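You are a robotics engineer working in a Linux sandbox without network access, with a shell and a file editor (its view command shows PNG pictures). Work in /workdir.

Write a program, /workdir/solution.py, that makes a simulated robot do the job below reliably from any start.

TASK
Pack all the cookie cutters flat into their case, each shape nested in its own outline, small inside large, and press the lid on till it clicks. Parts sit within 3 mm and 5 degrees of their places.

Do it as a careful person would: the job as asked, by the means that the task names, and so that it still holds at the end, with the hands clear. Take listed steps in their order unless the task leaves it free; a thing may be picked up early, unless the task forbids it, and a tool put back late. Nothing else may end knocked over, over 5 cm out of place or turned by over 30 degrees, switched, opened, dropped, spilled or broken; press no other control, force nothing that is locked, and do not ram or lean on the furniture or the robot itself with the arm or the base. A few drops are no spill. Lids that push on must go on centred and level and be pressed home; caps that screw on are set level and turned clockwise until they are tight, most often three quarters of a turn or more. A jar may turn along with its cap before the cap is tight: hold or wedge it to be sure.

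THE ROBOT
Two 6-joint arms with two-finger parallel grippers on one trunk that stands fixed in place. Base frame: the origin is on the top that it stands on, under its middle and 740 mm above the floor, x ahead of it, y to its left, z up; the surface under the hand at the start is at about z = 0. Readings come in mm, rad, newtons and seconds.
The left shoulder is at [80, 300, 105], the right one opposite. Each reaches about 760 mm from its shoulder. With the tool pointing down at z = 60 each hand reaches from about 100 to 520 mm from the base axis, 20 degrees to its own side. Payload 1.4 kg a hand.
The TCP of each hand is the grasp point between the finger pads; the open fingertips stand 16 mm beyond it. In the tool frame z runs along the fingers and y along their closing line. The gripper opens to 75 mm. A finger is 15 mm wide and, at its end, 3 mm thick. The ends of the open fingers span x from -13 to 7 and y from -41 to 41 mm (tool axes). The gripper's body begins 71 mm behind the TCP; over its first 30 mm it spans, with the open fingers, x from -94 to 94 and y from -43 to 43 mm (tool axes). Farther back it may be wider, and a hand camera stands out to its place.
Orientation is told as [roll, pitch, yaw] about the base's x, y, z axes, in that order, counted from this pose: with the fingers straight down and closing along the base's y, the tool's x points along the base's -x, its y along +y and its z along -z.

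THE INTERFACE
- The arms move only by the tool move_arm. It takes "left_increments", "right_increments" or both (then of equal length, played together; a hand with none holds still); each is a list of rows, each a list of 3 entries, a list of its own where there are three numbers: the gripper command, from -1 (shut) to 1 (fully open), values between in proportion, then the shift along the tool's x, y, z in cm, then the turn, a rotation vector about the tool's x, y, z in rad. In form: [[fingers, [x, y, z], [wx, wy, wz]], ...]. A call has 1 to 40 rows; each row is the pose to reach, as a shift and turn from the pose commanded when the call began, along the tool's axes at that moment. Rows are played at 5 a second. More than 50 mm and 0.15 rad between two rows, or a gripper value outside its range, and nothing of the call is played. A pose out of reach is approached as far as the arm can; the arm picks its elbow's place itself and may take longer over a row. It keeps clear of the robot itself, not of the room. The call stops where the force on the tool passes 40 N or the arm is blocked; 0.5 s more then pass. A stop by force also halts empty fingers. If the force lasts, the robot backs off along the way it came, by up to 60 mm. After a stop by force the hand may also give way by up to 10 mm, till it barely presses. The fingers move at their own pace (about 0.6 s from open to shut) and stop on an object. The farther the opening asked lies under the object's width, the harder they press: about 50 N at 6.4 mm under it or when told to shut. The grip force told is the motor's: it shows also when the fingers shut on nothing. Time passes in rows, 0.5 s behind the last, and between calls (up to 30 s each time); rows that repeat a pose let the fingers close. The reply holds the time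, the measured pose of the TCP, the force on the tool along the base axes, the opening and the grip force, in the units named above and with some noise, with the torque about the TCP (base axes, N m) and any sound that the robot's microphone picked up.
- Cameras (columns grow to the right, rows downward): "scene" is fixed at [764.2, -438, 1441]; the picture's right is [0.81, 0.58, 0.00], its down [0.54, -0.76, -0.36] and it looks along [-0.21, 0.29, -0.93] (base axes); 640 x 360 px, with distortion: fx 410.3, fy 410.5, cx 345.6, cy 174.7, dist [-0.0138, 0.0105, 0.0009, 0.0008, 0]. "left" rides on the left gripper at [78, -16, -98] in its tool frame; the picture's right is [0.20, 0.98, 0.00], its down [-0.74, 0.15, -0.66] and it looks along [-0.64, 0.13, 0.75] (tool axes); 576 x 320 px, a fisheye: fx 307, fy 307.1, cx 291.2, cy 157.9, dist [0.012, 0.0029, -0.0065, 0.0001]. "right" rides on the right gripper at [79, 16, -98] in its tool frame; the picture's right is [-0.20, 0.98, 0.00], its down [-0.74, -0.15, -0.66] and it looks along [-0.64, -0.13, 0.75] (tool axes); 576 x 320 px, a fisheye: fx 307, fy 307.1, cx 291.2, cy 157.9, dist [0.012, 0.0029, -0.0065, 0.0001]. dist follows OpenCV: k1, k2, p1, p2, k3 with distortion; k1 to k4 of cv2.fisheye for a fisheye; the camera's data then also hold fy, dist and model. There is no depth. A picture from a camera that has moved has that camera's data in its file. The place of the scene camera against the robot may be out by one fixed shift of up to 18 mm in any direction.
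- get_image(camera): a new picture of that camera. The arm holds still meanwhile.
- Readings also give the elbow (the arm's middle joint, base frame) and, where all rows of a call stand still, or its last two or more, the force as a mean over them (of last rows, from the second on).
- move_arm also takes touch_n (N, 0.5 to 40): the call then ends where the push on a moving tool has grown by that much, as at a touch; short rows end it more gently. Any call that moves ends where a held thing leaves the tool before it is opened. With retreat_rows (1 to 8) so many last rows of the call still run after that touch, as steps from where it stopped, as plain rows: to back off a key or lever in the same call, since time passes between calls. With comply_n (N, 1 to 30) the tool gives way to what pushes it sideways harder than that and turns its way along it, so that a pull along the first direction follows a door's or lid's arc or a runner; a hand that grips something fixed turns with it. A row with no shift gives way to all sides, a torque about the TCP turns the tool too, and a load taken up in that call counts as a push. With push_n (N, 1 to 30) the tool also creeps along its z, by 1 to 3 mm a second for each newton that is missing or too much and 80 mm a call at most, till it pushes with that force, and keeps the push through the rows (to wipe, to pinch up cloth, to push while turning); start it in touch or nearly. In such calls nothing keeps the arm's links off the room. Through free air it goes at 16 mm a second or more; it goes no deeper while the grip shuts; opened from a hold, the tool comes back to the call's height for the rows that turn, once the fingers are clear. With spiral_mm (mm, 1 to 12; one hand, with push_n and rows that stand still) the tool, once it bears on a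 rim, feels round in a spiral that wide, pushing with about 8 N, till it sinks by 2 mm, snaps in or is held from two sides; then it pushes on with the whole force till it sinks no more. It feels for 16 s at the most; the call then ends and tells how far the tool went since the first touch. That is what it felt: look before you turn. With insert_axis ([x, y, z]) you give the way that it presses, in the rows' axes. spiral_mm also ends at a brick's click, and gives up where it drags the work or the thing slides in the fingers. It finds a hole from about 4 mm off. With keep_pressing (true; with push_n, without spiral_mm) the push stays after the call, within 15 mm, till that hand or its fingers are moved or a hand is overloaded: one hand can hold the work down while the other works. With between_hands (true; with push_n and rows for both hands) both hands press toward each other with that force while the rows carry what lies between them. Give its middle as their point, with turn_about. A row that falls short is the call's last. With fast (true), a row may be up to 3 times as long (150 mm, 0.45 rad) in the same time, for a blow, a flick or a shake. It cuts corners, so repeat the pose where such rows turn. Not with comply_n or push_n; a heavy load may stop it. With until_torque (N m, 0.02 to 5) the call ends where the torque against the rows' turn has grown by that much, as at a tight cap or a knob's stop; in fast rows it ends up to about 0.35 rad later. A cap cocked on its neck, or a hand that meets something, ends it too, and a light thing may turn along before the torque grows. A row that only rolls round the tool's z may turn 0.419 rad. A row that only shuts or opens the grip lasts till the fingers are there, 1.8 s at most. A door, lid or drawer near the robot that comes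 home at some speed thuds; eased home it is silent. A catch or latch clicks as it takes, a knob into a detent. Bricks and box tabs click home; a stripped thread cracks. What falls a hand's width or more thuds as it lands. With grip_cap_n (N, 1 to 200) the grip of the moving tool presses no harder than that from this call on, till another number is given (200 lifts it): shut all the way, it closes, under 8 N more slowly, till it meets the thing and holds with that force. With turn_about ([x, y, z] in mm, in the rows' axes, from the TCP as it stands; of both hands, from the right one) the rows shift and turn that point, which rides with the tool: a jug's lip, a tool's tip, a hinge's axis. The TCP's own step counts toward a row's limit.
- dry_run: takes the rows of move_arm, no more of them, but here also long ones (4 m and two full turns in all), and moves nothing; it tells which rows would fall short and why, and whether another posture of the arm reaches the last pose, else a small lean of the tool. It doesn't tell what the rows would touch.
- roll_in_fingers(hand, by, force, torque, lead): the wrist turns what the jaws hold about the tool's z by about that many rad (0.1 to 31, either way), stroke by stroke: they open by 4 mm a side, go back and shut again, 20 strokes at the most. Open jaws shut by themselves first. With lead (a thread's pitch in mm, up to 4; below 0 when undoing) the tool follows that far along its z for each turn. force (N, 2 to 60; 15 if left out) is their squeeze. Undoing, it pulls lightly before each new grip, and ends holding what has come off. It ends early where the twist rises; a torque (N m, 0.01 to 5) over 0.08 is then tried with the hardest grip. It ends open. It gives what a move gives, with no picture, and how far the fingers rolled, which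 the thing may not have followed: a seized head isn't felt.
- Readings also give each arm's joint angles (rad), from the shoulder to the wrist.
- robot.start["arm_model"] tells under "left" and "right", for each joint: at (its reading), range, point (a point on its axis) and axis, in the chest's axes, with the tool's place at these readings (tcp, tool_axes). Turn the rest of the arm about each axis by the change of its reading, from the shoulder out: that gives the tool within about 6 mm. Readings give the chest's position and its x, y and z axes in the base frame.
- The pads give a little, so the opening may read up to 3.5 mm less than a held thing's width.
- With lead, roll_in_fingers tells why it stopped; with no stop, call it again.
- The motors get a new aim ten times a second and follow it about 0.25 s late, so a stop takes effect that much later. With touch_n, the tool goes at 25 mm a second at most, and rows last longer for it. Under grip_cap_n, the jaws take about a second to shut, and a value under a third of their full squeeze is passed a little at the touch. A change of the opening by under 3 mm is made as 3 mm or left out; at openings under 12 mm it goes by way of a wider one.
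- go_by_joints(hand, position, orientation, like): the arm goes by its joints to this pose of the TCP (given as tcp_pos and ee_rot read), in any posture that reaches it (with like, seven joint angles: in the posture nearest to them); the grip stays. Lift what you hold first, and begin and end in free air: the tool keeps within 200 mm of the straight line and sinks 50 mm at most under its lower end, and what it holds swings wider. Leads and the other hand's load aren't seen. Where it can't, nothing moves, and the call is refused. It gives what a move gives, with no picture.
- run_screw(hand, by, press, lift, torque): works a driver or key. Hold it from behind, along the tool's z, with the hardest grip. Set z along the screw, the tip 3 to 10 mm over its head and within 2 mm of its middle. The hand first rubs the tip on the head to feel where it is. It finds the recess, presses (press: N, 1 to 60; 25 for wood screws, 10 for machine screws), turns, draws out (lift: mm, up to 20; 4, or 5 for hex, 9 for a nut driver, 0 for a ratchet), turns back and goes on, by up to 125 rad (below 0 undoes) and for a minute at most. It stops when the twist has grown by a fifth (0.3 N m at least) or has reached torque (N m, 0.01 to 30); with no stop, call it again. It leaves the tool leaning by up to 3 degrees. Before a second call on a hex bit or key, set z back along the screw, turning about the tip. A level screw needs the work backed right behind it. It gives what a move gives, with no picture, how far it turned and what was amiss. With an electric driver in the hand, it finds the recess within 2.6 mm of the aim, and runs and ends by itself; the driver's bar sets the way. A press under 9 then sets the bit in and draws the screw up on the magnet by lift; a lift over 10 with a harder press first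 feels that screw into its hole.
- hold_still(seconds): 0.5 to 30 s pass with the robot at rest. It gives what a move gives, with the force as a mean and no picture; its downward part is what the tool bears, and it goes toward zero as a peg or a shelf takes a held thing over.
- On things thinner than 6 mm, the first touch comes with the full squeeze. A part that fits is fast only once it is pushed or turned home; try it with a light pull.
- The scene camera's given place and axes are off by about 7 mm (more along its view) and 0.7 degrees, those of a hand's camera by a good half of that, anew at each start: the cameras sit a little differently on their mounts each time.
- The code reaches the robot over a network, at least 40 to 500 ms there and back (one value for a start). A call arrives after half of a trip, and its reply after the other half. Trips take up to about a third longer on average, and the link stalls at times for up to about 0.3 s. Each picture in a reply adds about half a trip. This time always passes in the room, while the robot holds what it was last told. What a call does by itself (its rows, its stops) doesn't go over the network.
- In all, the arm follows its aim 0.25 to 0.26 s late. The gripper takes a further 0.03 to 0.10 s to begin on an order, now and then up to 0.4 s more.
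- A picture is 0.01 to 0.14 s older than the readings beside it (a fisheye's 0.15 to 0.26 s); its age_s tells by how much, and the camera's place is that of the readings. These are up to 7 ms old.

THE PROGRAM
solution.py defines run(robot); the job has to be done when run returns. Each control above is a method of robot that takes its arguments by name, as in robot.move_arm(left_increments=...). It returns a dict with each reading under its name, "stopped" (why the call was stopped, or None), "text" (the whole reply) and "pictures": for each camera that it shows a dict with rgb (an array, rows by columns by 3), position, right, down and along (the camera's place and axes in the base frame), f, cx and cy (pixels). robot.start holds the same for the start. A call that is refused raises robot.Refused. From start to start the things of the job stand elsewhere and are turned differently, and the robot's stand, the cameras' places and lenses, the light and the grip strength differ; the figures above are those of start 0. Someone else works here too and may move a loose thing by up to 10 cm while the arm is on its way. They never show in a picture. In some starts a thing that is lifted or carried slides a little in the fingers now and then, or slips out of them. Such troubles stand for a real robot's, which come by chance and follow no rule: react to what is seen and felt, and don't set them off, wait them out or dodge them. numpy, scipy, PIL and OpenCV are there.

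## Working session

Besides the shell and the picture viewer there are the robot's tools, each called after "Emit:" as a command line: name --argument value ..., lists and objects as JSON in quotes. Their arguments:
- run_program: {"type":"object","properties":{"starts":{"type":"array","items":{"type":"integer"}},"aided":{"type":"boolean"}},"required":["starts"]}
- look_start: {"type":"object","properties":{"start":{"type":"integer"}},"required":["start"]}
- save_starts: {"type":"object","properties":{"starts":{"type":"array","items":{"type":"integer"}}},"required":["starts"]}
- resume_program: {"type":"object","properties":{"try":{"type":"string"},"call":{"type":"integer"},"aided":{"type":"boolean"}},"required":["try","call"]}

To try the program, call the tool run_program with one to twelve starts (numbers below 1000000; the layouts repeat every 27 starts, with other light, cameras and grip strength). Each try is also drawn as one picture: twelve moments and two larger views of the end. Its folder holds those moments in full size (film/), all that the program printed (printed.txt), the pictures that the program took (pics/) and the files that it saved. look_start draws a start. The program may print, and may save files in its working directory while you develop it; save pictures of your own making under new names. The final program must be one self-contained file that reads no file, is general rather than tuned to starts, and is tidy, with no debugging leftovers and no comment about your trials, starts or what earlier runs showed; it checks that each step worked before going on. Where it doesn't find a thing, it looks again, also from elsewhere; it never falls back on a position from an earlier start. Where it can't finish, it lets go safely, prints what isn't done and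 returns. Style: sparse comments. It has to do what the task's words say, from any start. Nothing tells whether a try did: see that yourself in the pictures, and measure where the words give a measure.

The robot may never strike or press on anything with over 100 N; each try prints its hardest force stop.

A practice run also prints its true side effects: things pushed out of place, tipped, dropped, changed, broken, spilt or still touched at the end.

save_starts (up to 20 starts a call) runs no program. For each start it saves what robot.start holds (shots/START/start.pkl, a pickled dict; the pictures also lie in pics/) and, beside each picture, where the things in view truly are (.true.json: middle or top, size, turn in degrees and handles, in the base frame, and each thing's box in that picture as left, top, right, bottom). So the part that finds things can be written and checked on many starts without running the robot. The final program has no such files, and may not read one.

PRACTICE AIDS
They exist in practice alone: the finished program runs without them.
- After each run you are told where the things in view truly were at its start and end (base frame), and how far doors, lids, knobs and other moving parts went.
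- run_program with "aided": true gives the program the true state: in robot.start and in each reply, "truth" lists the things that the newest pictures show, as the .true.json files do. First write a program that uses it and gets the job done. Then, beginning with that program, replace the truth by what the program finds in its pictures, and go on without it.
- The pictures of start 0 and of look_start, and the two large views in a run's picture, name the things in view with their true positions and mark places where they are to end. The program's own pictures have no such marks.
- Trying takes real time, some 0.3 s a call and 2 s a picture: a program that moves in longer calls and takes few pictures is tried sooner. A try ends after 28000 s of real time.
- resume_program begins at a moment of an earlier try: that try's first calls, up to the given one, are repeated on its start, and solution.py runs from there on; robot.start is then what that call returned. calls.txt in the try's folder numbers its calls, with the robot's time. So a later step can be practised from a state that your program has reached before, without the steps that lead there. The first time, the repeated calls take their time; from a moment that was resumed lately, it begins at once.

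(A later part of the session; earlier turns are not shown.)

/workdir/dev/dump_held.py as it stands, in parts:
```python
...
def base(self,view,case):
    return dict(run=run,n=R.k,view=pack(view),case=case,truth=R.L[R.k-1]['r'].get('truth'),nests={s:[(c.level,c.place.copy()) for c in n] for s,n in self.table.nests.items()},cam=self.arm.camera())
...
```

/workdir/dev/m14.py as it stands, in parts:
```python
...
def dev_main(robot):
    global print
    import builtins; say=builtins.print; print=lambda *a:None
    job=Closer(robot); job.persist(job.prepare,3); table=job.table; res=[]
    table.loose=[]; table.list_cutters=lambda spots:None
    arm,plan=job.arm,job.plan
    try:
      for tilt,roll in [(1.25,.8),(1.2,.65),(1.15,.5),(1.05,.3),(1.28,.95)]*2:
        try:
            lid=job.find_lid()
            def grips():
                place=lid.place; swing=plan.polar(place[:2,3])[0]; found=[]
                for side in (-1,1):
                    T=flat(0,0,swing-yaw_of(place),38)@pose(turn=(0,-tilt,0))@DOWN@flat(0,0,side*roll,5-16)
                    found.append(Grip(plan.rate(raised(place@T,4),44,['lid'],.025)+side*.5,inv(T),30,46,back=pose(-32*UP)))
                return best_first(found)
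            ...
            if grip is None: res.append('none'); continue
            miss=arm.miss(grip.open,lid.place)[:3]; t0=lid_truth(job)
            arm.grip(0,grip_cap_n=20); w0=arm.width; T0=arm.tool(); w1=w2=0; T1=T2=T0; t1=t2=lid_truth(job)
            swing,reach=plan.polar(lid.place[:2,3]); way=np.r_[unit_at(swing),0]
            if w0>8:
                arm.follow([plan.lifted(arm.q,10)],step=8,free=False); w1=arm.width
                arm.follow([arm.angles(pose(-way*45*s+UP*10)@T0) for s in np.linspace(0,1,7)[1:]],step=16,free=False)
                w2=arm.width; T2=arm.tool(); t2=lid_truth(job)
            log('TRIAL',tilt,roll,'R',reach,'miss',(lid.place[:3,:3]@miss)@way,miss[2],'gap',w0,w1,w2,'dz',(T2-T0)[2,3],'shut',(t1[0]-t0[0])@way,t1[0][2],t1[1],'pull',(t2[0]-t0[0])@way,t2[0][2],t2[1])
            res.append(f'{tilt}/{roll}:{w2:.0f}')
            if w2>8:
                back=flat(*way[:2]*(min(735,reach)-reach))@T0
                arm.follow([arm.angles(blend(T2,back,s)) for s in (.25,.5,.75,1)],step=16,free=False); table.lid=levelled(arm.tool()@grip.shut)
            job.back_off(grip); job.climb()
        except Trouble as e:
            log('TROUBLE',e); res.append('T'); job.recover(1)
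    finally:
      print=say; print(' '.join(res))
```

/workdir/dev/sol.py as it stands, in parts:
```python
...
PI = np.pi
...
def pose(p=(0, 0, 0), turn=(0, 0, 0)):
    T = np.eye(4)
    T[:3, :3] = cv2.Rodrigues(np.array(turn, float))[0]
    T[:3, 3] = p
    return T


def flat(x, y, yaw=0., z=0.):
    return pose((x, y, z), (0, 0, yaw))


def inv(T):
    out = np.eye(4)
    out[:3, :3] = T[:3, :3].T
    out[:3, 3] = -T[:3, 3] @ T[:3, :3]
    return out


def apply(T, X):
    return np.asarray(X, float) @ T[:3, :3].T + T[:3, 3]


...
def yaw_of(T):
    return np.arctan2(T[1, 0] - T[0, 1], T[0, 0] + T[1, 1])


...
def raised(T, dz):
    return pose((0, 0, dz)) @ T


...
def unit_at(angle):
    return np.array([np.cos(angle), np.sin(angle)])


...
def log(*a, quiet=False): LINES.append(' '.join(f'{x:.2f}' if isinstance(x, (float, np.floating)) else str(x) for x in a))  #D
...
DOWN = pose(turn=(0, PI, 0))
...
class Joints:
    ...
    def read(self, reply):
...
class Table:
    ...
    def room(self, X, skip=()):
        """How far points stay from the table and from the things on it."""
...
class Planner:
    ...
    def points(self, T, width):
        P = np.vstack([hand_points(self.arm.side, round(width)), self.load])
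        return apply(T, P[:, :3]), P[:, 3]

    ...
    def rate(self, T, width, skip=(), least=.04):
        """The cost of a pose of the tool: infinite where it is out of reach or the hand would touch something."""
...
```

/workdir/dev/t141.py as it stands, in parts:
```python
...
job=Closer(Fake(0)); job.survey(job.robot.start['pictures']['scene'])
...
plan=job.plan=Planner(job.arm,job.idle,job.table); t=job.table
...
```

```bash
cd /workdir; sed -n 1,330p src/70_hand.py
```

```text
# ---------------------------------------------------------------- seeing and handling

ROUGH = (8, 8, 6, 4, 3, 2, 2)


class Worker:
    """One arm at work, with what it knows of the table. The other arm stays folded."""

    def __init__(self, robot):
        self.robot, self.arm, self.idle = robot, Arm(robot, 'left'), Arm(robot, 'right')
        self.table = Table((self.arm, self.idle))
        self.main = self.plan = self.goal = self.held = self.sight = None
        self.held_width = self.attempts = self.setbacks = 0
        self.dropped_at = np.zeros(3)

    @property
    def grasp(self):
        """The held thing in the tool's frame; sight has it in the camera's."""
        return self.arm.mount() @ self.sight

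    def survey(self, picture=None):
        picture = picture or self.robot.get_image(camera='scene')['pictures']['scene']
        self.table.update(View(picture), np.vstack([POLE] + [arm.balls(arm.q) for arm in (self.arm, self.idle)]))
        if isinstance(self.held, Lid):
            self.table.lid = None
        log('survey', ' '.join(f'{c.level}{(c.shape or "")[:2]}' for c in self.table.loose), self.table.shift())  #D

    def fold(self, arm, radius):
        arm.anchor()
        goal = hand_pose(*arm.chain.base[:2] + (radius, 0), 100, 0, 0)
        if not arm.follow([arm.angles(blend(arm.tool(), goal, s)) for s in np.linspace(0, 1, 6)[1:]]):
            print(f'The {arm.side} arm did not fold all the way.')

    def prepare(self):
        """Folds both arms out of the view, chooses the one nearer to the case and calibrates it there."""
        table = self.table
        if self.main is None:
            self.survey(self.robot.start['pictures']['scene'])
            for radius in (210, 170):
                for arm in (self.arm, self.idle):
                    self.fold(arm, radius)
                self.survey()
                if table.case is not None:
                    break
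            else:
                raise Trouble('the case was not found')
            self.arm, self.idle = sorted((self.arm, self.idle), key=lambda arm: norm(arm.chain.base - table.case[:3, 3]))
            self.main = self.arm
            self.fold(self.idle, 175)
        self.calibrate()

    def calibrate(self):
        """Looks at the case from three sides, which tells how the arm's readings and the scene camera are off."""
        table, told = self.table, self.table.case
        self.plan = Planner(self.arm, self.idle, table)
        self.find_case(fresh=True)
        for roll in (1.3, -1.3):
            if self.go_to_first(self.plan.viewpoints(apply(table.case, (0, 0, CASE_FLOOR)), [roll], [85, 110])):
                self.see_case(self.look(), wide=True)
        table.trust['case'] = 1
        self.stand_back(0)
        place, share = table.top.case
        if share > .5 and norm((place - told)[:2, 3]) > 35:
            told = place
        log('SHIFT', (table.case - told)[:2, 3], share, (table.case - place)[:2, 3])  #D
        table.shift_by((table.case - told)[:2, 3])
        table.trust['case'] = .68
        self.survey()
        self.stand_back(1)

    def change_arms(self):
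        if not self.go_to_first([hand_pose(*self.arm.chain.base[:2] + (radius, 0), 100, 0, 0) for radius in (175, 210)]):
            raise Trouble('the arm could not be folded')
        self.arm, self.idle = self.idle, self.arm
        self.calibrate()

    def nearer_to_idle(self, thing):
        at = thing.place[:2, 3]
        return self.arm is self.main and norm(at - self.idle.chain.base[:2]) < norm(at - self.arm.chain.base[:2])

    def move(self, path, **options):
        if not self.arm.follow(path, **options):
            raise Trouble('the arm was stopped')

    def travel(self, path):
        self.move(path)
        self.arm.anchor()

    def climb(self):
        """Goes up to the travel height; after a stop, by a way that the robot agrees to."""
        arm = self.arm
        for path in self.plan.escapes(arm.q):
            if arm.sure or not path or not arm.objection(path):
                break
        else:
            path = self.plan.climb(arm.q)
        if path:
            self.move(path, step=18)
        if not arm.sure:
            arm.anchor()

    def way_to(self, q, onward=()):
        """A clear way to the joint angles that the robot has agreed to, or None."""
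        if not self.arm.sure:
            self.climb()
        self.goal = self.arm.tool(([q] + list(onward))[-1])
        for path in itertools.islice(self.plan.routes(self.arm.q, q), 12):
            objection = self.arm.objection(path + list(onward))
            if objection != 'way':
                return None if objection else path
        return None

    def go_to_first(self, poses):
        for q in map(self.arm.angles, poses[:16]):
            path = self.arm.chain.margin(q) > 0 and self.way_to(q)
            if path:
                self.travel(path)
                return True
        return False

    def go_and_look(self, target, attempt, **options):
        """Takes a picture of a point, from a different side at each attempt."""
        rolls = [(0, .8, -.8, 1.6, -1.6), (.8, 1.6), (-.8, -1.6), (0,)][attempt % 4]
        if self.held is None:
            self.arm.opening = 75.
        if not self.go_to_first(self.plan.viewpoints(target, rolls, **options)):
            self.go_to_first(self.plan.viewpoints(target))
        return self.look()

    def stand_back(self, attempt):
        """Takes a scene picture with the arm out of the way, to one side or the other."""
        swings = np.linspace(-1.2, 1.2, 9)
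        poses = [hand_pose(*self.arm.chain.base[:2] + 200 * unit_at(swing), 110, swing, 0) for swing in swings]
        costs = [3 * self.plan.rate(T, 75) for T in poses] + swings * (-1) ** attempt
        poses = [poses[k] for k in np.argsort(costs) if costs[k] < np.inf]
        if poses and not self.go_to_first(poses) and self.held is None:
            self.arm.jump(self.arm.angles(raised(poses[0], 40)))
        self.survey()

    def look(self):
        return self.arm.look(empty=self.held is None)

    def contents(self, case):
        return [(cutter.body, case @ cutter.place) for nest in self.table.nests.values() for cutter in nest[-1:]]

    def load_in_view(self):
        return [] if self.held is None else [(self.held.body, self.sight)]

    def see_case(self, view, wide=False, fresh=False):
        """The case in the camera's frame, or None."""
        body, start = case_body(), inv(self.arm.camera()) @ self.table.case

        def fit_from(T, slide, reaches=ROUGH):
            T = view.slide(body, T, slide, self.load_in_view() + self.contents(T)) if slide else T
            return view.fit(body, T, (15, 15, 15, .08, .08, .1), reaches, self.load_in_view() + self.contents(T))

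        fit = fit_from(start, 0)
        if fresh or not fit.good(.62, 60):
            turns = np.arange(4) * PI / 2 if wide and not any(self.table.nests.values()) else [0]
            starts = [start @ flat(0, 0, turn + more) for turn in turns for more in ((0, .14, -.14) if wide else [0])]
            fit = best_fit([fit_from(T, 80 if wide else 40) for T in starts] + [fit], 50)
            if wide and not fit.good(.62, 60):
                starts = [pose(unit(start[:3, 3]) * farther) @ T for T in starts for farther in (-34, -17, 0, 17, 34)]
                fit = best_fit([fit_from(T, 80, (14, 11) + ROUGH) for T in starts] + [fit], 50)
        log('case', fit.share, fit.count, twist(inv(start) @ fit.place) * [1, 1, 1, 1e3, 1e3, 1e3], quiet=True)  #D
        if not fit.good(.5, 50):
            return None
        self.table.case, self.table.trust['case'] = self.arm.learn('case', fit, fresh), .68
        return fit.place

    def find_case(self, fresh=False):
        for attempt in range(5):
            view = self.go_and_look(apply(self.table.case, (0, 0, CASE_FLOOR)), attempt, heights=(110, 150))
            if self.see_case(view, True, fresh) is not None:
                return
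            self.table.trust['case'] = .35
            self.stand_back(attempt)
        raise Trouble('the case was not found')

    def match_cutter(self, view, level, near, radius, foot):
        """The best fit and the shape of a cutter of that size that lies on the table or, with a foot over 0, on a thing."""
        table, camera = self.table, self.arm.camera()
        case = inv(camera) @ table.case
        others = self.contents(case) + [(case_body(), case)] if foot else []
        packed = [apply(table.case, c.place[:3, 3])[:2] for nest in table.nests.values() for c in nest if c.level == level]

        def covers(xy):
            if not foot:
                return table.covers(xy, 6)
            return sum((norm(xy - at) < 34 - NEST_STEP * level for at in packed), ~table.covers(xy, 45)) > 0

        def best(starts, spread):
            fits = [(view.fit(cutter_body(shape, level), inv(camera) @ T, spread, others=others), shape) for shape, T in starts]
            return max(fits, key=lambda f: f[0].share * (f[0].count > 30), default=(Fit(None, 0, 0, None), None))

        guesses = view.guess_cutters(camera, level, table.missing(level), near, radius, foot, covers)
        fit, shape = best(guesses[:6], (8, 8, 5, .04, .04, .2))
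        if guesses and not fit.good(.72):
            tilts = [pose(HEIGHT * UP + z * UP, np.r_[turn, 0]) @ pose(-HEIGHT * UP)
                     for z in (5, 18) for turn in np.vstack([[0, 0], circle(.33, 6)])]
            fit, shape = best([(shape, T @ tilt) for shape, T in guesses[:3] for tilt in tilts], (10, 10, 10, .2, .2, .2))
        if not fit.good(.72):
            guesses = view.guess_leaning(camera, level, table.missing(level), near, radius, foot)
            fit, shape = best(guesses[:16], (10, 10, 10, .2, .2, .2))
        log('spot', level, near, foot, shape, fit.share, fit.count)  #D
        return fit, shape

    def spot_cutter(self, view, level, near, radius):
        """The cutter of that size that shows around a point, or None. The table takes note of it."""
        table = self.table
        for foot in (0., CASE_RIDGE)[:1 + table.covers(near, radius)]:
            fit, shape = self.match_cutter(view, level, near, radius, foot)
            if fit.good(.72) and norm(fit.place[:3, 3]) < 400:
                break
        else:
            return None
        cutter = Cutter(level, None, shape)
        self.note(cutter, fit, fresh=True)
        if cutter.on_side and apply(inv(cutter.place), self.dropped_at)[2] > HEIGHT / 2:
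            cutter.swap_ends()  # both ends look alike; it has most likely toppled away from where it fell
        for old in [c for c in table.loose if c.level == level]:
            if old.shape == shape or norm((old.place - cutter.place)[:2, 3]) < 40:
                table.loose.remove(old)
                if not old.shape and not foot:
                    table.refine_shift((cutter.place - old.place)[:2, 3])
        table.loose.append(cutter)
        return cutter

    def note(self, cutter, fit, fresh=False):
        place = self.arm.camera() @ fit.place
        if abs(place[2, 3]) < 10 + 5 * fresh and tilt_of(place) < .08 and not self.table.covers(place[:2, 3]):
            self.arm.learn('thing', fit, fresh)
            place = self.arm.camera() @ fit.place
        cutter.place = levelled(place, place[2, 3]) if tilt_of(place) < .06 else place

    def see_again(self, cutter):
        view, back = self.look(), inv(self.arm.camera())
        others = self.contents(back @ self.table.case) + [(case_body(), back @ self.table.case)]
        for slide in (False, True):
            start = view.slide(cutter.body, back @ cutter.place, 30) if slide else back @ cutter.place
            fit = view.fit(cutter.body, start, (8, 8, 6, .04, .04, .1), ROUGH, others)
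            log('again', fit.share, fit.count, twist(inv(back @ cutter.place) @ fit.place) * [1, 1, 1, 1e3, 1e3, 1e3], quiet=True)  #D
            if fit.good(.62 if slide else .7):
                return self.note(cutter, fit)
        trouble, cutter.shape = Trouble(f'the {cutter} is not where it was'), None
        raise trouble

    def see_held(self, view, case=None, known=True):
        """Measures how the thing sits in the fingers. A faint picture does not overrule a known pose."""
        body, start = self.held.body, self.sight
        others = [] if case is None else self.contents(case) + [(case_body(), case)]
        fit = view.fit(body, start, (4, 4, 4, .08, .08, .1), ROUGH, others)
        if not fit.good(.78):
            pad = inv(self.arm.mount()) @ PAD
            starts = [view.slide(body, pad @ pose(turn=(0, turn, 0)) @ inv(pad) @ start, 30)
                      for turn in (0, .2, -.2, .4, -.4)]
            starts += [pad @ flat(0, 0, turn, 6) @ inv(pad) @ start for turn in (0, .08, -.08)]
            for _ in range(2):
                fit = best_fit([view.fit(body, T, (8, 8, 8, .2, .2, .2), ROUGH, others) for T in starts] + [fit])
                starts = [fit.place]
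            steady = view.fit(body, start, (.1, .1, .1, .002, .002, .002), (2, 2), others)
            log('steady', steady.share, fit.share, quiet=True)  #D
            if known and steady.share > max(fit.share - .17, .3):
                return
        log('held', fit.share, fit.count, twist(inv(start) @ fit.place) * [1, 1, 1, 1e3, 1e3, 1e3], quiet=True)  #D
        if not fit.good(.55):
            raise Trouble(f'the {self.held} does not show in the fingers')
        self.sight = fit.place

    def holds(self):
        """Whether the thing is still in the fingers."""
        if self.held_width > 20 and self.arm.width < 8:
            return False
        try:
            self.see_held(self.look())
        except Trouble:
            return self.arm.width > 8
        return True

    def hover(self, thing, grips):
        """Goes to just over the first grip that has a clear way, and returns that grip or None."""
        for grip in grips:
            goal = self.arm.angles(thing.place @ inv(grip.open) @ grip.back)
            path = self.way_to(self.plan.lifted(goal, 34), [goal])
            if path:
                log('pick', str(thing), thing.place[:3, 3], 'cost', grip.cost, 'q', goal * 1000, 'tilt', tilt_of(inv(grip.open) @ DOWN), grip.opening)  #D
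                self.arm.opening = grip.opening
                self.travel(path)
                return grip
        return None

    def approach(self, thing, grip):
        """The joint angles at which the hovering tool comes down. For a far cutter the elbow stays as it is."""
        arm, goal = self.arm, thing.place @ inv(grip.open) @ grip.back
        if grip.foot is None:
            return arm.angles(goal)
        tip = grip.open @ grip.foot
        return arm.q + arm.turns_for(tip, goal @ tip, -arm.miss(tip, goal @ tip)[:3])

    def reach(self, thing, grips, see):
        """Sets the open fingers about a thing. grips() plans for its place, and see() measures that anew."""
        arm, plan = self.arm, self.plan
        for attempt in range(2):
            grip = self.hover(thing, grips())
            if grip is None:
                return None
            see(thing)
            goal = self.approach(thing, grip)
            off = norm((arm.tool() - arm.tool(goal))[:2, 3])
            if arm.chain.margin(goal) > .018 and off < (30 if grip.foot is None else 7 + 8 * attempt):
                break
        else:
            raise Trouble(f'the {thing} is not where it was')
        if off > 8:
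            self.move([plan.lifted(goal, 34)], step=12)
        self.move([plan.lifted(goal, rise) for rise in (28, 19, 10, 0)], step=12)
        see(thing)
        tolerance = np.array([2, 2, 1.2, .05, .05, 1 if thing.shape in ('round', 'lid') else .06])
        if grip.foot is not None:
            arrived = self.creep(thing, grip)
        elif grip.back[2, 3]:
            arm.trim(inv(grip.back) @ grip.open, thing.place, tolerance * [3, 1.5, 2, 2, 2, 2], 2)
            arrived = self.glide(thing.place @ inv(grip.open), -grip.back[2, 3])
        else:
            log('at grasp', arm.miss(grip.open, thing.place) * [1, 1, 1, 1e3, 1e3, 1e3])  #D
            arm.trim(grip.open, thing.place, tolerance * np.interp(arm.q[2], (.7, .9), (2.4, 1)))
            log('at grasp', arm.miss(grip.open, thing.place) * [1, 1, 1, 1e3, 1e3, 1e3])  #D
            arrived = norm(arm.miss(grip.open, thing.place) / tolerance) < 2.6
        if not arrived:
            self.back_off(grip)
```

```bash
cd /workdir; cat dev/m10.py dev/m2.py dev/m1.py dev/harness.py; cat src/90_run.py; grep TRIAL runs/067_start*/log.txt | cut -c1-230 | head -40
```

```text
LIMIT=330
def dev_main(robot):
    P=Closer(robot)
    P.prepare(); P.table.loose=[]; P.table.list_cutters=lambda spots:None
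    fl=P.find_lid
    def find():
        lid=fl(); t=[t for t in P.arm.reply.get('truth',[]) if 'lid' in t['name']]
        log('LIDAT',P.arm.side,lid.place[:2,3],P.plan.polar(lid.place[:2,3])[1],np.degrees(wrap(yaw_of(lid.place)-P.plan.polar(lid.place[:2,3])[0],PI/2)),[(x['centre'],x['yaw']) for x in t]); return lid
    P.find_lid=find
    P.persist(P.fetch_lid,5); print('HELD')
LIMIT=260
def dev_main(robot):
    P=Closer(robot)
    P.prepare(); P.table.loose=[c for c in P.table.loose]; P.persist(P.close,5)
LIMIT=1600
def dev_main(robot): real_run(robot)

import pickle, time, traceback
LOG=[]; LIMIT=900
class Spy:
    def __init__(s,robot): s.r=robot; s.start=robot.start; s.Refused=robot.Refused
    def __getattr__(s,name):
        def f(**kw):
            t=time.time()
            if len(LOG)>LIMIT: raise RuntimeError('call limit')
            try: r=getattr(s.r,name)(**kw)
            except s.Refused as e: LOG.append(dict(call=name,kw=kw,refused=str(e))); raise
            k=dict(r)
            if 'pictures' in k: k['pictures']={c:dict(p,rgb=cv2.imencode('.png',np.asarray(p['rgb']))[1]) for c,p in k['pictures'].items()}
            LOG.append(dict(call=name,kw=kw,r=k,dt=time.time()-t))
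            if name=='get_image': log('#%d'%len(LOG),kw['camera'])
            return r
        return f
real_run=run
def run(robot):
    t=time.time()
    try: dev_main(Spy(robot))
    except Exception: log(traceback.format_exc()); print(traceback.format_exc()[-200:])
    finally:
        print('calls',len(LOG),'real',round(time.time()-t))
        if True:
            pickle.dump((robot.start,LOG),open('log.pkl','wb')); open('log.txt','w').write('\n'.join(LINES))
def run(robot):
    job = Closer(robot)
    try:
        job.persist(job.prepare, 3)
        job.pack()
        job.persist(job.close, 12)
        print('The cutters are packed and the lid has clicked shut.')
    except Trouble as trouble:
        job.let_go_safely()
        left = [f'{SIZES[level]} {shape}' for level in range(4) for shape in job.table.missing(level)]
        print(f'Not done, as {trouble}. Not packed: {", ".join(left) or "none"}.',
              'The lid has clicked.' if job.clicked else 'The lid is not on.')
runs/067_start221/log.txt:TRIAL 1.25 0.80 R 697.91 miss 7.35 0.59 gap 25.30 22.30 0.00 dz 9.69 shut -0.28 21.00 0 pull -5.24 21.00 0
runs/067_start221/log.txt:TRIAL 1.20 0.65 R 691.81 miss 6.86 -1.83 gap 29.80 28.60 25.80 dz 15.57 shut 0.95 21.00 0 pull -41.44 35.00 8
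runs/067_start221/log.txt:TRIAL 1.15 0.50 R 692.64 miss 6.43 -1.80 gap 31.50 31.50 31.30 dz 0.46 shut 0.95 21.00 0 pull -45.22 21.00 0
runs/067_start221/log.txt:TRIAL 1.05 0.30 R 686.13 miss 4.14 -3.83 gap 32.10 32.10 32.10 dz 1.29 shut -0.31 21.00 0 pull -44.89 21.00 0
runs/067_start221/log.txt:TRIAL 1.28 0.95 R 687.46 miss 7.69 1.55 gap 23.10 21.40 21.10 dz 8.54 shut 0.31 22.00 0 pull -43.34 28.00 4
runs/067_start221/log.txt:TRIAL 1.25 0.80 R 685.83 miss 7.68 0.04 gap 25.70 24.10 23.50 dz 10.05 shut 0.00 22.00 1 pull -42.39 31.00 6
runs/067_start221/log.txt:TRIAL 1.20 0.65 R 682.92 miss 6.25 -1.70 gap 29.60 26.40 25.30 dz 15.73 shut -0.31 21.00 0 pull -42.08 35.00 8
runs/067_start221/log.txt:TRIAL 1.15 0.50 R 683.16 miss 6.33 -1.56 gap 31.50 31.50 31.50 dz 0.08 shut -0.32 21.00 0 pull -46.17 21.00 0
runs/067_start221/log.txt:TRIAL 1.05 0.30 R 675.50 miss 6.50 -3.22 gap 32.00 32.00 32.00 dz -0.03 shut 0.95 21.00 0 pull -44.91 21.00 0
runs/067_start221/log.txt:TRIAL 1.28 0.95 R 671.62 miss 7.71 1.36 gap 23.30 21.80 21.20 dz 8.08 shut 0.31 21.00 0 pull -43.33 28.00 4
runs/067_start23/log.txt:TRIAL 1.25 0.80 R 706.67 miss 8.01 -0.54 gap 26.50 24.60 23.00 dz 13.24 shut 1.04 22.00 0 pull -42.86 33.00 7
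runs/067_start23/log.txt:TRIAL 1.20 0.65 R 702.27 miss 6.60 -1.70 gap 27.10 24.80 24.20 dz 11.95 shut 2.08 26.00 3 pull -38.89 37.00 9
runs/067_start23/log.txt:TRIAL 1.15 0.50 R 706.12 miss 5.12 -3.37 gap 31.30 31.30 31.50 dz 0.58 shut 0.00 21.00 0 pull -46.04 21.00 0
runs/067_start23/log.txt:TRIAL 1.05 0.30 R 701.39 miss 7.34 -1.62 gap 32.00 32.00 32.00 dz -0.12 shut -0.08 21.00 0 pull -44.12 21.00 0
runs/067_start23/log.txt:TRIAL 1.28 0.95 R 699.81 miss 9.16 2.09 gap 22.80 22.30 21.60 dz 4.99 shut 0.04 21.00 0 pull -43.85 25.00 2
runs/067_start23/log.txt:TRIAL 1.25 0.80 R 698.64 miss 7.89 0.22 gap 26.00 24.80 23.70 dz 11.54 shut 1.00 22.00 0 pull -40.91 32.00 6
runs/067_start23/log.txt:TRIAL 1.20 0.65 R 698.37 miss 6.06 -0.84 gap 27.60 25.30 24.80 dz 10.50 shut 1.04 24.00 2 pull -41.87 33.00 7
runs/067_start23/log.txt:TRIAL 1.15 0.50 R 700.60 miss 6.08 -3.22 gap 31.30 31.30 31.30 dz 0.98 shut -0.04 21.00 0 pull -46.95 21.00 0
runs/067_start23/log.txt:TRIAL 1.05 0.30 R 695.33 miss 5.42 -2.81 gap 32.20 32.20 32.00 dz 0.17 shut -0.05 21.00 0 pull -45.09 21.00 0
runs/067_start23/log.txt:TRIAL 1.28 0.95 R 691.84 miss 8.44 2.11 gap 23.00 21.90 21.40 dz 6.60 shut 0.05 21.00 0 pull -42.86 27.00 3
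runs/067_start26/log.txt:TRIAL 1.28 0.95 R 756.24 miss 7.44 0.42 gap 23.10 21.60 20.20 dz 12.57 shut 0.15 21.00 0 pull -46.62 30.00 5
runs/067_start289/log.txt:TRIAL 1.25 0.80 R 667.51 miss 7.28 -0.85 gap 26.70 25.20 24.60 dz 11.77 shut 0.93 22.00 0 pull -41.79 31.00 5
runs/067_start289/log.txt:TRIAL 1.20 0.65 R 670.24 miss 7.36 -0.93 gap 29.70 29.70 29.40 dz 3.69 shut 0.00 21.00 0 pull -45.23 23.00 1
runs/067_start289/log.txt:TRIAL 1.15 0.50 R 665.84 miss 6.93 -2.61 gap 31.50 31.50 31.50 dz 1.98 shut 0.00 21.00 0 pull -47.73 21.00 0
runs/067_start289/log.txt:TRIAL 1.05 0.30 R 664.08 miss 6.33 -2.74 gap 32.10 32.10 32.10 dz 1.14 shut 0.00 21.00 0 pull -48.05 21.00 0
runs/067_start289/log.txt:TRIAL 1.28 0.95 R 659.92 miss 8.37 1.25 gap 23.10 21.90 21.30 dz 10.15 shut -0.63 21.00 0 pull -45.83 29.00 5
runs/067_start289/log.txt:TRIAL 1.25 0.80 R 658.36 miss 7.47 -0.51 gap 26.40 24.30 24.00 dz 13.15 shut 0.32 22.00 0 pull -44.87 33.00 6
runs/067_start289/log.txt:TRIAL 1.20 0.65 R 655.23 miss 5.98 -2.13 gap 29.70 29.40 26.40 dz 16.04 shut 0.32 21.00 0 pull -43.92 35.00 8
runs/067_start289/log.txt:TRIAL 1.15 0.50 R 653.34 miss 6.12 -2.71 gap 31.50 31.50 31.50 dz 1.31 shut -0.33 21.00 0 pull -48.04 21.00 0
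runs/067_start289/log.txt:TRIAL 1.05 0.30 R 647.65 miss 6.14 -1.15 gap 32.10 32.10 32.10 dz 0.90 shut 0.34 21.00 0 pull -46.48 21.00 0
runs/067_start289/log.txt:TRIAL 1.28 0.95 R 650.90 miss 8.21 1.09 gap 23.10 22.20 21.00 dz 8.78 shut 0.33 21.00 0 pull -44.53 28.00 4
```

```bash
cd /workdir; sed -n 330,545p src/70_hand.py
```

```text
            self.back_off(grip)
            raise Trouble(f'the fingers did not get down beside the {thing}')
        return grip

    def creep(self, cutter, grip):
        """Slides the lower fingertip over the table up to the wall: the shoulder bears down while the wrist leans out."""
        arm, tip, order = self.arm, grip.open @ grip.foot, None
        for attempt in range(9):
            foot = cutter.place @ grip.foot
            miss = arm.miss(tip, foot)[:3]
            log('creep', miss, tilt_of(arm.tool() @ DOWN), cutter.place[:3, 3], tilt_of(cutter.place), arm.motor * 1000, (arm.aim - arm.motor) * 1000)  #D
            if miss[0] > -1.6 - .15 * attempt and (miss[2] < 4 or miss[0] > 1.5):
                return miss[2] < 4 and abs(miss[1]) < 4.5
            step = arm.turns_for(tip, foot, -miss * [1, 1, 0])
            if order is None and abs(step[0]) > .0018 and attempt < 3:
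                arm.nudge(step * BY_BASE)
            else:
                if order is None:
                    order = arm.motor + arm.friction(arm.drag, BY_SHOULDER, arm.q) + arm.shoulder_turn(foot, miss[2] + 6)
                else:
                    order = order + arm.shoulder_turn(foot, .7 * max(miss[2] - 1.5, 0))
                    order += step * min(.8, .025 / abs(step[3])) * (miss[2] < 6)
                if not arm.play(arm.spaced([arm.aim, order], 8, False) + [order] * 2):
                    return False
            self.see_again(cutter)
        return False

    def glide(self, goal, length):
        """Goes along the fingers to a little past the goal, in steps that each make up for the miss of the one before."""
        arm, lead = self.arm, np.zeros(3)
        past = max([0] + [d for d in range(8) if arm.angles(goal @ pose((0, 0, d)))[2] > FOREARM_BEND + .22])
        for ahead in np.linspace(9 - length, past, int((length + past) / 7)):
            stop = goal @ pose((0, 0, ahead))
            self.move([arm.angles(pose(lead) @ stop)], step=6, free=False)
            miss = (stop - arm.tool())[:3, 3]
            log('glide', miss, arm.q[2])  #D
            lead += miss
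            lead -= stop[:3, 2] * (lead @ stop[:3, 2]) / 2
        return norm(miss) < 9

    def back_off(self, grip):
        arm = self.arm
        arm.grip(grip.opening)
        if grip.back[2, 3]:
            self.move([arm.angles(arm.tool() @ grip.back)], step=6, free=False)

    def tip_up(self, cutter, grip):
        """Hooks the upper finger over a far cutter's rim and draws back, so that the wall leans into the fingers."""
        arm, tip, foot = self.arm, grip.open @ grip.foot, cutter.place @ grip.foot
        arm.play([arm.aim + BY_WRIST * (arm.motor - arm.aim + .045)])
        arm.grip(grip.opening - 4 - 6 * np.cos(tilt_of(grip.open @ DOWN)))
        order = arm.motor + .045 * BY_WRIST + arm.friction(arm.drag, -BY_SHOULDER, arm.q) / 2
        arm.play([order])
        for _ in range(3):
            left = 11 + arm.miss(tip, foot)[0]
            if left > 1.5:
                order = order + arm.turns_for(tip, foot, (-min(left, 7), 0, 0)) * (BY_SHOULDER + BY_WRIST)
                arm.play(arm.spaced([arm.aim, order], 5, False) + [order])
        log('tipped', arm.miss(tip, foot)[:3], arm.width)  #D

    def shut(self, thing, grip, force):
        arm = self.arm
        if grip.foot is not None:
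            self.tip_up(thing, grip)
        arm.grip(0, grip_cap_n=force)
        log('take', str(thing), grip.width, arm.width, arm.miss(grip.open, thing.place)[:3])  #D
        if not -7 < arm.width - grip.width < 5:
            self.back_off(grip)
            raise Trouble(f'the fingers missed the {thing}')

    def pick(self, thing, grips, see):
        """Takes a thing, lifts it and looks how it sits. False if there is no way to it."""
        arm, grip = self.arm, self.reach(thing, grips, see)
        if grip is None:
            return False
        self.shut(thing, grip, 200. if thing.shape == 'lid' else 18.)
        self.held, self.sight, self.held_width, self.attempts = thing, inv(arm.mount()) @ grip.shut, arm.width, 0
        self.plan.carry(grip.shut, thing.outline)
        self.table.remove(thing)
        self.climb()
        self.see_held(self.look(), known=False)
        self.plan.carry(self.grasp, thing.outline)
        return True

    def shove(self, cutter):
        """Pushes a cutter that no grip gets at to a freer spot. False if there is no way to."""
        arm, push = self.arm, self.hover(cutter, self.plan.shoves(cutter))
        if push is None:
            return False
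        start, end = cutter.place @ inv(push.open), cutter.place @ inv(push.shut)
        self.move([self.plan.lifted(arm.angles(start), rise) for rise in (20, 10, 0)], step=12, free=False)
        cutter.place, cutter.shape = end @ push.open, None
        self.move([arm.angles(blend(start, end, s)) for s in (.25, .5, .75, 1)], step=8, free=False)
        log('shoved', start[:3, 3], arm.tool()[:3, 3])  #D
        self.climb()
        return True

    def let_go(self, rise=34., back=0.):
        """Opens the fingers and lifts them, after drawing them back by that much from under a leaning thing."""
        arm, self.held = self.arm, None
        self.plan.carry()
        arm.grip(arm.width + 14)
        if back:
            self.move([arm.angles(flat(*-back * unit(arm.tool()[:2, 2])) @ arm.tool())], step=6, free=False)
        self.move([self.plan.lifted(arm.q, rise * s) for s in (.3, .6, 1)], step=12)

    def free_places(self, radius):
        """Spots of bare table in easy reach with room for a thing of that radius, and their costs."""
        table, base = self.table, self.main.chain.base[:2]
        xy = base + np.vstack([circle(r, int(r / 6)) for r in range(240, 580, 35)])
        inner = morph(table.top.top, cv2.MORPH_ERODE, 2 * radius + 40)
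        xy = xy[inner[cell(xy)] & (norm(xy) > radius + 110) & (xy[:, 0] > base[0])
                & (norm(xy - self.arm.chain.base[:2]) < 580) & (norm(xy - self.idle.tool()[:2, 3]) > radius + 130)]
        room = table.room(np.c_[xy, np.zeros(len(xy))], ['table']) - radius
        xy, room = xy[room > 18], room[room > 18]
        return xy, 40 / room + 8 * ring_mean(~table.bare, 0, radius + 12)[cell(xy)] + np.abs(norm(xy - base) - 380) / 100

    def lowest_rest(self):
        """The held thing just over the table: level, or else leaning on its edge so that the hand stays clear."""
        tool, P = inv(self.grasp), self.held.outline
        corners = np.vstack([np.c_[P, np.full(len(P), z)] for z in (0, HEIGHT)])
        for lean in np.arange(0, tilt_of(tool @ DOWN) + .01, .1):
            T = pose(turn=lean * unit(np.cross(UP, tool[:3, 2])))
            T = raised(T, -apply(T, corners)[:, 2].min())
            X, want = self.plan.points(T @ tool, self.arm.width + 14)
            height = (want - X[:, 2])[:-len(P)].max() + .5
            if height < 7:
                break
        return raised(T, max(height, 0))

    def set_aside(self, handy):
        """Stands the held thing on a free spot, if possible in a pose that is handy for the next grip."""
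        arm, plan, table, thing = self.arm, self.plan, self.table, self.held
        (xy, costs), rest, options = self.free_places(thing.radius), self.lowest_rest(), []
        costs += norm(xy - arm.tool()[:2, 3]) / 200
        for k in np.argsort(costs)[:40]:
            places = [flat(*xy[k], yaw) @ rest for yaw in np.arange(12) * PI / 6]
            rates = [plan.rate(place @ inv(self.grasp), arm.width + 14) for place in places]
            options += [(costs[k] + rates[j], places[j]) for j in np.argsort(rates)[:3]]
        places = [place for cost, place in sorted(options, key=lambda o: o[0]) if cost < np.inf]
        plan.carry()
        best = list(itertools.islice((place for place in places[:80] if handy(levelled(place))), 1))
        plan.carry(self.grasp, thing.outline)
        for place in best + places[:12]:
            goal = arm.angles(place @ inv(self.grasp))
            path = self.way_to(plan.lifted(goal, 36), [goal])
            if path:
                break
        else:
            raise Trouble(f'there is no free spot for the {thing}')
        log('aside', place[:2, 3], len(best), tilt_of(place), place[2, 3])  #D
        self.travel(path)
        if not self.holds():
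            raise Trouble(f'the {thing} has slipped out')
        place = flat(*place[:2, 3], yaw_of(place @ inv(rest))) @ self.lowest_rest()
        goal = arm.angles(place @ inv(self.grasp))
        self.move([plan.lifted(goal, rise) for rise in (20, 10, 0)], step=10, free=False)
        log('put down', arm.miss(self.grasp, place) * [1, 1, 1, 1e3, 1e3, 1e3])  #D
        if (arm.tool() @ self.grasp - place)[2, 3] > 9:
            table.bare &= norm(GRID - place[:2, 3]) > 60
            raise Trouble(f'the {thing} does not come down on the table')
        table.add(thing, levelled(arm.tool() @ self.grasp))
        self.let_go(back=34 * (abs(self.grasp[1, 2]) > .8))

    def recover(self, attempt):
        """Gets back to a known state after a trouble."""
        arm, table, thing = self.arm, self.table, self.held
        if self.plan is None:
            return
        self.plan.shunned += [] if self.goal is None else [self.goal]
        for cutter in table.loose:
            if cutter.on_side:
                cutter.shape = None
        if thing is not None:
            arm.opening = 0
            arm.play([arm.aim] * 10)
            if not self.holds():
                print(f'The {thing} has slipped out of the fingers.')
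                place = levelled(arm.tool() @ self.grasp)
                table.add(thing if thing.shape == 'lid' else Cutter(thing.level, None), place)
                self.held, self.dropped_at = None, place[:3, 3]
                self.plan.carry()
        self.climb()
        if attempt > 2:
            self.stand_back(attempt)
        else:
            self.survey()

    def persist(self, step, tries):
        """Repeats a step that went wrong."""
        for attempt in range(tries):
            try:
                self.setbacks = attempt
                if attempt:
                    self.recover(attempt)
                return step()
            except (Trouble, self.robot.Refused, ValueError, cv2.error) as trouble:
                log('TROUBLE', trouble, '' if isinstance(trouble, Trouble) else __import__('traceback').format_exc())  #D
                if attempt == tries - 1:
                    raise Trouble(trouble)
                print(f'Trying again: {trouble}.')

    def let_go_safely(self):
        try:
            self.persist(lambda: self.held is None or self.set_aside(lambda place: True), 3)
        except Trouble:
            height = self.table.room(self.plan.points(self.arm.tool(), self.arm.width)[0]).min()
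            self.arm.follow([self.plan.lifted(self.arm.q, -height * s) for s in (.3, .6, 1)], step=8, free=False)
            self.arm.grip(75)
            self.held = None
        if self.plan is not None:
            self.arm.follow(self.plan.climb(self.arm.q), step=18)
```

```bash
cd /workdir; cat dev/t148.py; cat dev/ed.py; cat dev/build.sh; grep -n "def set_aside" -A42 src/75_pack.py src/70_hand.py | cut -c1-200 | head -70
```

```text
exec(open('t141.py').read().split('for dist in')[0])
def best(roll,tilt,depth,z,yaw):
    for d in range(820,600,-2):
        place=flat(*job.arm.chain.base[:2]+d*unit_at(.24),.24+yaw); t.lid=place
        for side in (-1,1):
            T=flat(*place[:2,3],.24,z)@pose(turn=(0,-tilt,0))@DOWN@flat(0,0,side*roll,depth-16)
            if plan.rate(T,44,['lid'],.03)<np.inf:
                X,w=plan.points(T,44); r=t.room(X,['knob'])-w
                return d,side,round(r[:-28].min()),round(r[-28:].min())
    return 0
for roll in (.3,.5,.65,.8,1.0):
    print(roll,[(tilt,best(roll,tilt,5,38,0),best(roll,tilt,5,38,.78)) for tilt in (1.05,1.1,1.15,1.2,1.25,1.3)])
def sub(f,a,b,n=1):
    f='/workdir/src/'+f; s=open(f).read(); assert s.count(a)>=1,(f,a); open(f,'w').write(s.replace(a,b) if n==0 else s.replace(a,b,n))
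def between(f,a,b,new):
    """replaces from the start of a up to the start of b"""
    f='/workdir/src/'+f; s=open(f).read(); i=s.index(a); j=s.index(b,i) if b else len(s); open(f,'w').write(s[:i]+new+s[j:])
#!/bin/bash
cd /workdir; cat src/[0-9]*.py > dev/sol.py; cp dev/sol.py solution.py
[ -n "$1" ] && cat "$@" >> solution.py
python3 -m py_compile solution.py
src/70_hand.py:460:    def set_aside(self, handy):
src/70_hand.py-461-        """Stands the held thing on a free spot, if possible in a pose that is handy for the next grip."""
src/70_hand.py-462-        arm, plan, table, thing = self.arm, self.plan, self.table, self.held
src/70_hand.py-463-        (xy, costs), rest, options = self.free_places(thing.radius), self.lowest_rest(), []
src/70_hand.py-464-        costs += norm(xy - arm.tool()[:2, 3]) / 200
src/70_hand.py-465-        for k in np.argsort(costs)[:40]:
src/70_hand.py-466-            places = [flat(*xy[k], yaw) @ rest for yaw in np.arange(12) * PI / 6]
src/70_hand.py-467-            rates = [plan.rate(place @ inv(self.grasp), arm.width + 14) for place in places]
src/70_hand.py-468-            options += [(costs[k] + rates[j], places[j]) for j in np.argsort(rates)[:3]]
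src/70_hand.py-469-        places = [place for cost, place in sorted(options, key=lambda o: o[0]) if cost < np.inf]
src/70_hand.py-470-        plan.carry()
src/70_hand.py-471-        best = list(itertools.islice((place for place in places[:80] if handy(levelled(place))), 1))
src/70_hand.py-472-        plan.carry(self.grasp, thing.outline)
src/70_hand.py-473-        for place in best + places[:12]:
src/70_hand.py-474-            goal = arm.angles(place @ inv(self.grasp))
src/70_hand.py-475-            path = self.way_to(plan.lifted(goal, 36), [goal])
src/70_hand.py-476-            if path:
src/70_hand.py-477-                break
src/70_hand.py-478-        else:
src/70_hand.py-479-            raise Trouble(f'there is no free spot for the {thing}')
src/70_hand.py-480-        log('aside', place[:2, 3], len(best), tilt_of(place), place[2, 3])  #D
src/70_hand.py-481-        self.travel(path)
src/70_hand.py-482-        if not self.holds():
src/70_hand.py-483-            raise Trouble(f'the {thing} has slipped out')
src/70_hand.py-484-        place = flat(*place[:2, 3], yaw_of(place @ inv(rest))) @ self.lowest_rest()
src/70_hand.py-485-        goal = arm.angles(place @ inv(self.grasp))
src/70_hand.py-486-        self.move([plan.lifted(goal, rise) for rise in (20, 10, 0)], step=10, free=False)
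src/70_hand.py-487-        log('put down', arm.miss(self.grasp, place) * [1, 1, 1, 1e3, 1e3, 1e3])  #D
src/70_hand.py-488-        if (arm.tool() @ self.grasp - place)[2, 3] > 9:
src/70_hand.py-489-            table.bare &= norm(GRID - place[:2, 3]) > 60
src/70_hand.py-490-            raise Trouble(f'the {thing} does not come down on the table')
src/70_hand.py-491-        table.add(thing, levelled(arm.tool() @ self.grasp))
src/70_hand.py-492-        self.let_go(back=34 * (abs(self.grasp[1, 2]) > .8))
src/70_hand.py-493-
src/70_hand.py-494-    def recover(self, attempt):
src/70_hand.py-495-        """Gets back to a known state after a trouble."""
src/70_hand.py-496-        arm, table, thing = self.arm, self.table, self.held
src/70_hand.py-497-        if self.plan is None:
src/70_hand.py-498-            return
src/70_hand.py-499-        self.plan.shunned += [] if self.goal is None else [self.goal]
src/70_hand.py-500-        for cutter in table.loose:
src/70_hand.py-501-            if cutter.on_side:
src/70_hand.py-502-                cutter.shape = None
```

```bash
cd /workdir; grep -n "KNOB\|LID_" src/20_parts.py src/10_head.py | head -20; grep -n "FINGER" src/10_head.py src/20_parts.py src/40_kin.py src/50_arm.py | head; cat dev/t141.py | head -30
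```

```text
src/20_parts.py:5:LID_HALF, LID_TOP, KNOB_RADIUS, KNOB_FOOT, KNOB_TOP = 100., 13.5, 16.2, 34., 42.
src/20_parts.py:124:        t = (LID_TOP - eye[2]) / (X[:, 2] - eye[2])
src/20_parts.py:126:        return super().hides(eye, X, beyond) | (t > 0) & (t < min(beyond, .99)) & (np.abs(hit[:, :2]).max(1) < LID_HALF)
src/20_parts.py:131:    return LidBody([(square(LID_HALF), LID_HALF - 1, 0., LID_TOP, 'red', 'box'),
src/20_parts.py:132:                    (circle(KNOB_RADIUS), KNOB_RADIUS - 1, KNOB_FOOT, KNOB_TOP, 'wood', 'box')], 3.5)
src/50_arm.py:160:FINGER = np.array([[16, -7.1, 5.5, 2.1], [-15.2, -30, 8, 6.2], [-49.8, -47, 8.3, 20.5], [-63.7, -64, 9.7, 24]])
src/50_arm.py:166:                     for z, back, front, thick in FINGER])
import pickle,time,sys
from sol import *
import sol
class Fake:
    def __init__(s,n): s.start=pickle.load(open(f'/workdir/shots/{n}/start.pkl','rb'))
job=Closer(Fake(0)); job.survey(job.robot.start['pictures']['scene'])
job.arm,job.idle=job.idle,job.arm; job.main=job.arm
job.idle.q=job.idle.angles(hand_pose(235,300,100,0,0))
plan=job.plan=Planner(job.arm,job.idle,job.table); t=job.table
t.case=flat(458,-198,-PI/4); t.loose=[]
for dist in (750,765,775,790):
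  for yaw in np.arange(6)*PI/12:
    sw=.24; place=flat(*job.arm.chain.base[:2]+dist*unit_at(sw),sw+yaw); out=[]; t0=time.time()
    for k in range(14):
        t.lid=place
        if plan.knob_pinches(place,True): out.append('pinch'); break
        p=next(plan.lid_pushes(place),None)
        if p is None: out.append('none'); break
        place=p[1]; out.append(f'{len(p[0])-2}0>{plan.polar(place[:2,3])[1]:.0f}/{np.degrees(wrap(yaw_of(place)-plan.polar(place[:2,3])[0],PI/2)):.0f}')
    print(dist,round(np.degrees(yaw)),*out,f'{time.time()-t0:.1f}s')
T=p[0][1] if p else None
print(T)
```

```bash
cd /workdir; dev/build.sh; cd dev; cat > t149.py <<'E'
exec(open('t141.py').read().split('for dist in')[0])
def best(roll,tilt,depth,z,aside,opening,yaw,turn=0):
    for d in range(820,600,-2):
        place=flat(*job.arm.chain.base[:2]+d*unit_at(.24),.24+yaw); t.lid=place
        for side in (-1,1):
            T=flat(*place[:2,3],.24-side*turn,z)@pose((0,side*aside,0),(0,-tilt,0))@DOWN@flat(0,0,side*roll,depth-16)
            if plan.rate(raised(T,4),opening,['lid'],.025)<np.inf:
                X,w=plan.points(T,opening); r=t.room(X,['knob'])-w
                tips=apply(inv(place)@flat(0,0,yaw)@T*1,[(0,k*opening/2,16) for k in(-1,1)]) if 0 else apply(inv(flat(*place[:2,3],.24))@T,[(0,k*opening/2,16) for k in(-1,1)])
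                return d,side,round(r[:-28].min()),round(r[-28:].min()),tips.round().tolist()
    return 0
for row in [(.95,1.28,5,38,0,46),(.95,1.3,5,38,0,46),(1.1,1.3,5,38,4,40),(1.1,1.32,5,38,4,40),(1.1,1.32,2,38,4,40),(1.3,1.32,0,36,11,32),(1.3,1.34,0,36,11,32),(PI/2,1.32,-3,37,0,26),(PI/2,1.32,-11,35,0,26)]:
    for turn in (0,.12,-.12,.24): print(row,turn,best(*row,0,turn))
E
python3 t149.py
```

```text
(0.95, 1.28, 5, 38, 0, 46) 0 (764, 1, -3, 0, [[-1.0, -13.0, 19.0], [10.0, 13.0, 54.0]])
(0.95, 1.28, 5, 38, 0, 46) 0.12 (768, 1, -3, 0, [[-2.0, -13.0, 19.0], [12.0, 12.0, 54.0]])
(0.95, 1.28, 5, 38, 0, 46) -0.12 (758, 1, -3, 0, [[1.0, -13.0, 19.0], [8.0, 14.0, 54.0]])
(0.95, 1.28, 5, 38, 0, 46) 0.24 (770, 1, -3, 0, [[-4.0, -13.0, 19.0], [13.0, 11.0, 54.0]])
(0.95, 1.3, 5, 38, 0, 46) 0 (766, 1, -5, -2, [[-0.0, -13.0, 19.0], [10.0, 13.0, 55.0]])
(0.95, 1.3, 5, 38, 0, 46) 0.12 (770, 1, -5, -2, [[-2.0, -13.0, 19.0], [11.0, 12.0, 55.0]])
(0.95, 1.3, 5, 38, 0, 46) -0.12 (760, 1, -5, -2, [[1.0, -13.0, 19.0], [8.0, 14.0, 55.0]])
(0.95, 1.3, 5, 38, 0, 46) 0.24 (772, 1, -5, -2, [[-3.0, -13.0, 19.0], [13.0, 11.0, 55.0]])
(1.1, 1.3, 5, 38, 4, 40) 0 (768, 1, -5, -3, [[0.0, -5.0, 19.0], [10.0, 13.0, 54.0]])
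(1.1, 1.3, 5, 38, 4, 40) 0.12 (772, 1, -5, -3, [[-1.0, -5.0, 19.0], [11.0, 12.0, 54.0]])
(1.1, 1.3, 5, 38, 4, 40) -0.12 (762, 1, -5, -3, [[1.0, -5.0, 19.0], [8.0, 14.0, 54.0]])
(1.1, 1.3, 5, 38, 4, 40) 0.24 (774, 1, -5, -3, [[-1.0, -5.0, 19.0], [12.0, 10.0, 54.0]])
(1.1, 1.32, 5, 38, 4, 40) 0 (770, 1, -6, -5, [[0.0, -5.0, 19.0], [9.0, 13.0, 54.0]])
(1.1, 1.32, 5, 38, 4, 40) 0.12 (774, 1, -6, -5, [[-0.0, -5.0, 19.0], [11.0, 12.0, 54.0]])
(1.1, 1.32, 5, 38, 4, 40) -0.12 (764, 1, -6, -5, [[1.0, -5.0, 19.0], [8.0, 14.0, 54.0]])
(1.1, 1.32, 5, 38, 4, 40) 0.24 (774, 1, -6, -5, [[-1.0, -5.0, 19.0], [12.0, 10.0, 54.0]])
(1.1, 1.32, 2, 38, 4, 40) 0 (774, 1, -6, -4, [[-2.0, -5.0, 20.0], [6.0, 13.0, 55.0]])
(1.1, 1.32, 2, 38, 4, 40) 0.12 (778, 1, -6, -4, [[-3.0, -5.0, 20.0], [8.0, 12.0, 55.0]])
(1.1, 1.32, 2, 38, 4, 40) -0.12 (766, 1, -6, -4, [[-2.0, -5.0, 20.0], [5.0, 14.0, 55.0]])
(1.1, 1.32, 2, 38, 4, 40) 0.24 (778, 1, -6, -4, [[-4.0, -4.0, 20.0], [9.0, 11.0, 55.0]])
(1.3, 1.32, 0, 36, 11, 32) 0 (778, -1, -5, -6, [[4.0, -15.0, 51.0], [-4.0, -7.0, 21.0]])
(1.3, 1.32, 0, 36, 11, 32) 0.12 (782, -1, -5, -6, [[6.0, -15.0, 51.0], [-3.0, -7.0, 21.0]])
(1.3, 1.32, 0, 36, 11, 32) -0.12 (772, -1, -5, -6, [[2.0, -16.0, 51.0], [-5.0, -6.0, 21.0]])
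(1.3, 1.32, 0, 36, 11, 32) 0.24 (780, -1, -5, -6, [[7.0, -14.0, 51.0], [-2.0, -7.0, 21.0]])
(1.3, 1.34, 0, 36, 11, 32) 0 (780, -1, -6, -8, [[4.0, -15.0, 51.0], [-4.0, -7.0, 21.0]])
(1.3, 1.34, 0, 36, 11, 32) 0.12 (782, -1, -6, -8, [[5.0, -15.0, 51.0], [-3.0, -7.0, 21.0]])
(1.3, 1.34, 0, 36, 11, 32) -0.12 (772, -1, -6, -8, [[2.0, -16.0, 51.0], [-4.0, -6.0, 21.0]])
(1.3, 1.34, 0, 36, 11, 32) 0.24 (782, -1, -6, -8, [[7.0, -14.0, 51.0], [-2.0, -7.0, 21.0]])
(1.5707963267948966, 1.32, -3, 37, 0, 26) 0 (782, -1, -2, -2, [[0.0, -0.0, 50.0], [-6.0, 0.0, 25.0]])
(1.5707963267948966, 1.32, -3, 37, 0, 26) 0.12 (788, -1, 0, -2, [[0.0, 0.0, 50.0], [-6.0, -1.0, 25.0]])
(1.5707963267948966, 1.32, -3, 37, 0, 26) -0.12 (774, -1, -2, -2, [[0.0, -0.0, 50.0], [-6.0, 1.0, 25.0]])
(1.5707963267948966, 1.32, -3, 37, 0, 26) 0.24 (790, -1, 1, -2, [[0.0, 0.0, 50.0], [-6.0, -1.0, 25.0]])
(1.5707963267948966, 1.32, -11, 35, 0, 26) 0 (790, -1, 0, 0, [[-7.0, -0.0, 50.0], [-14.0, 0.0, 25.0]])
(1.5707963267948966, 1.32, -11, 35, 0, 26) 0.12 (796, -1, 1, -2, [[-7.0, -1.0, 50.0], [-14.0, -2.0, 25.0]])
(1.5707963267948966, 1.32, -11, 35, 0, 26) -0.12 (782, -1, -2, -2, [[-7.0, 1.0, 50.0], [-14.0, 2.0, 25.0]])
(1.5707963267948966, 1.32, -11, 35, 0, 26) 0.24 (798, -1, 1, -2, [[-7.0, -2.0, 50.0], [-13.0, -3.0, 25.0]])
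```

```bash
cd /workdir; python3 - <<'E'
s=open('dev/m14.py').read()
s=s.replace("for tilt,roll in [(1.25,.8),(1.2,.65),(1.15,.5),(1.05,.3),(1.28,.95)]*2:","for tilt,roll,aside,depth,opening in [(1.28,.95,0,5,46),(1.3,.95,0,0,46),(1.31,1.1,3,5,42),(1.31,1.1,3,0,42),(1.32,1.3,9,1,34)]*2:")
s=s.replace("T=flat(0,0,swing-yaw_of(place),38)@pose(turn=(0,-tilt,0))@DOWN@flat(0,0,side*roll,5-16)","T=flat(0,0,swing-yaw_of(place)-side*.12,38)@pose((0,-side*aside,0),(0,-tilt,0))@DOWN@flat(0,0,side*roll,depth-7-16)")
s=s.replace("44,['lid'],.025)+side*.5,inv(T),30,46,","opening,['lid'],.025)-side*.5,inv(T),30,opening,")
s=s.replace("log('TRIAL',tilt,roll,","log('TRIAL',tilt,roll,depth,").replace("{tilt}/{roll}:","{roll}/{depth}:")
open('dev/m15.py','w').write(s)
E
dev/build.sh dev/harness.py dev/m15.py
```

```text
(no output)
```

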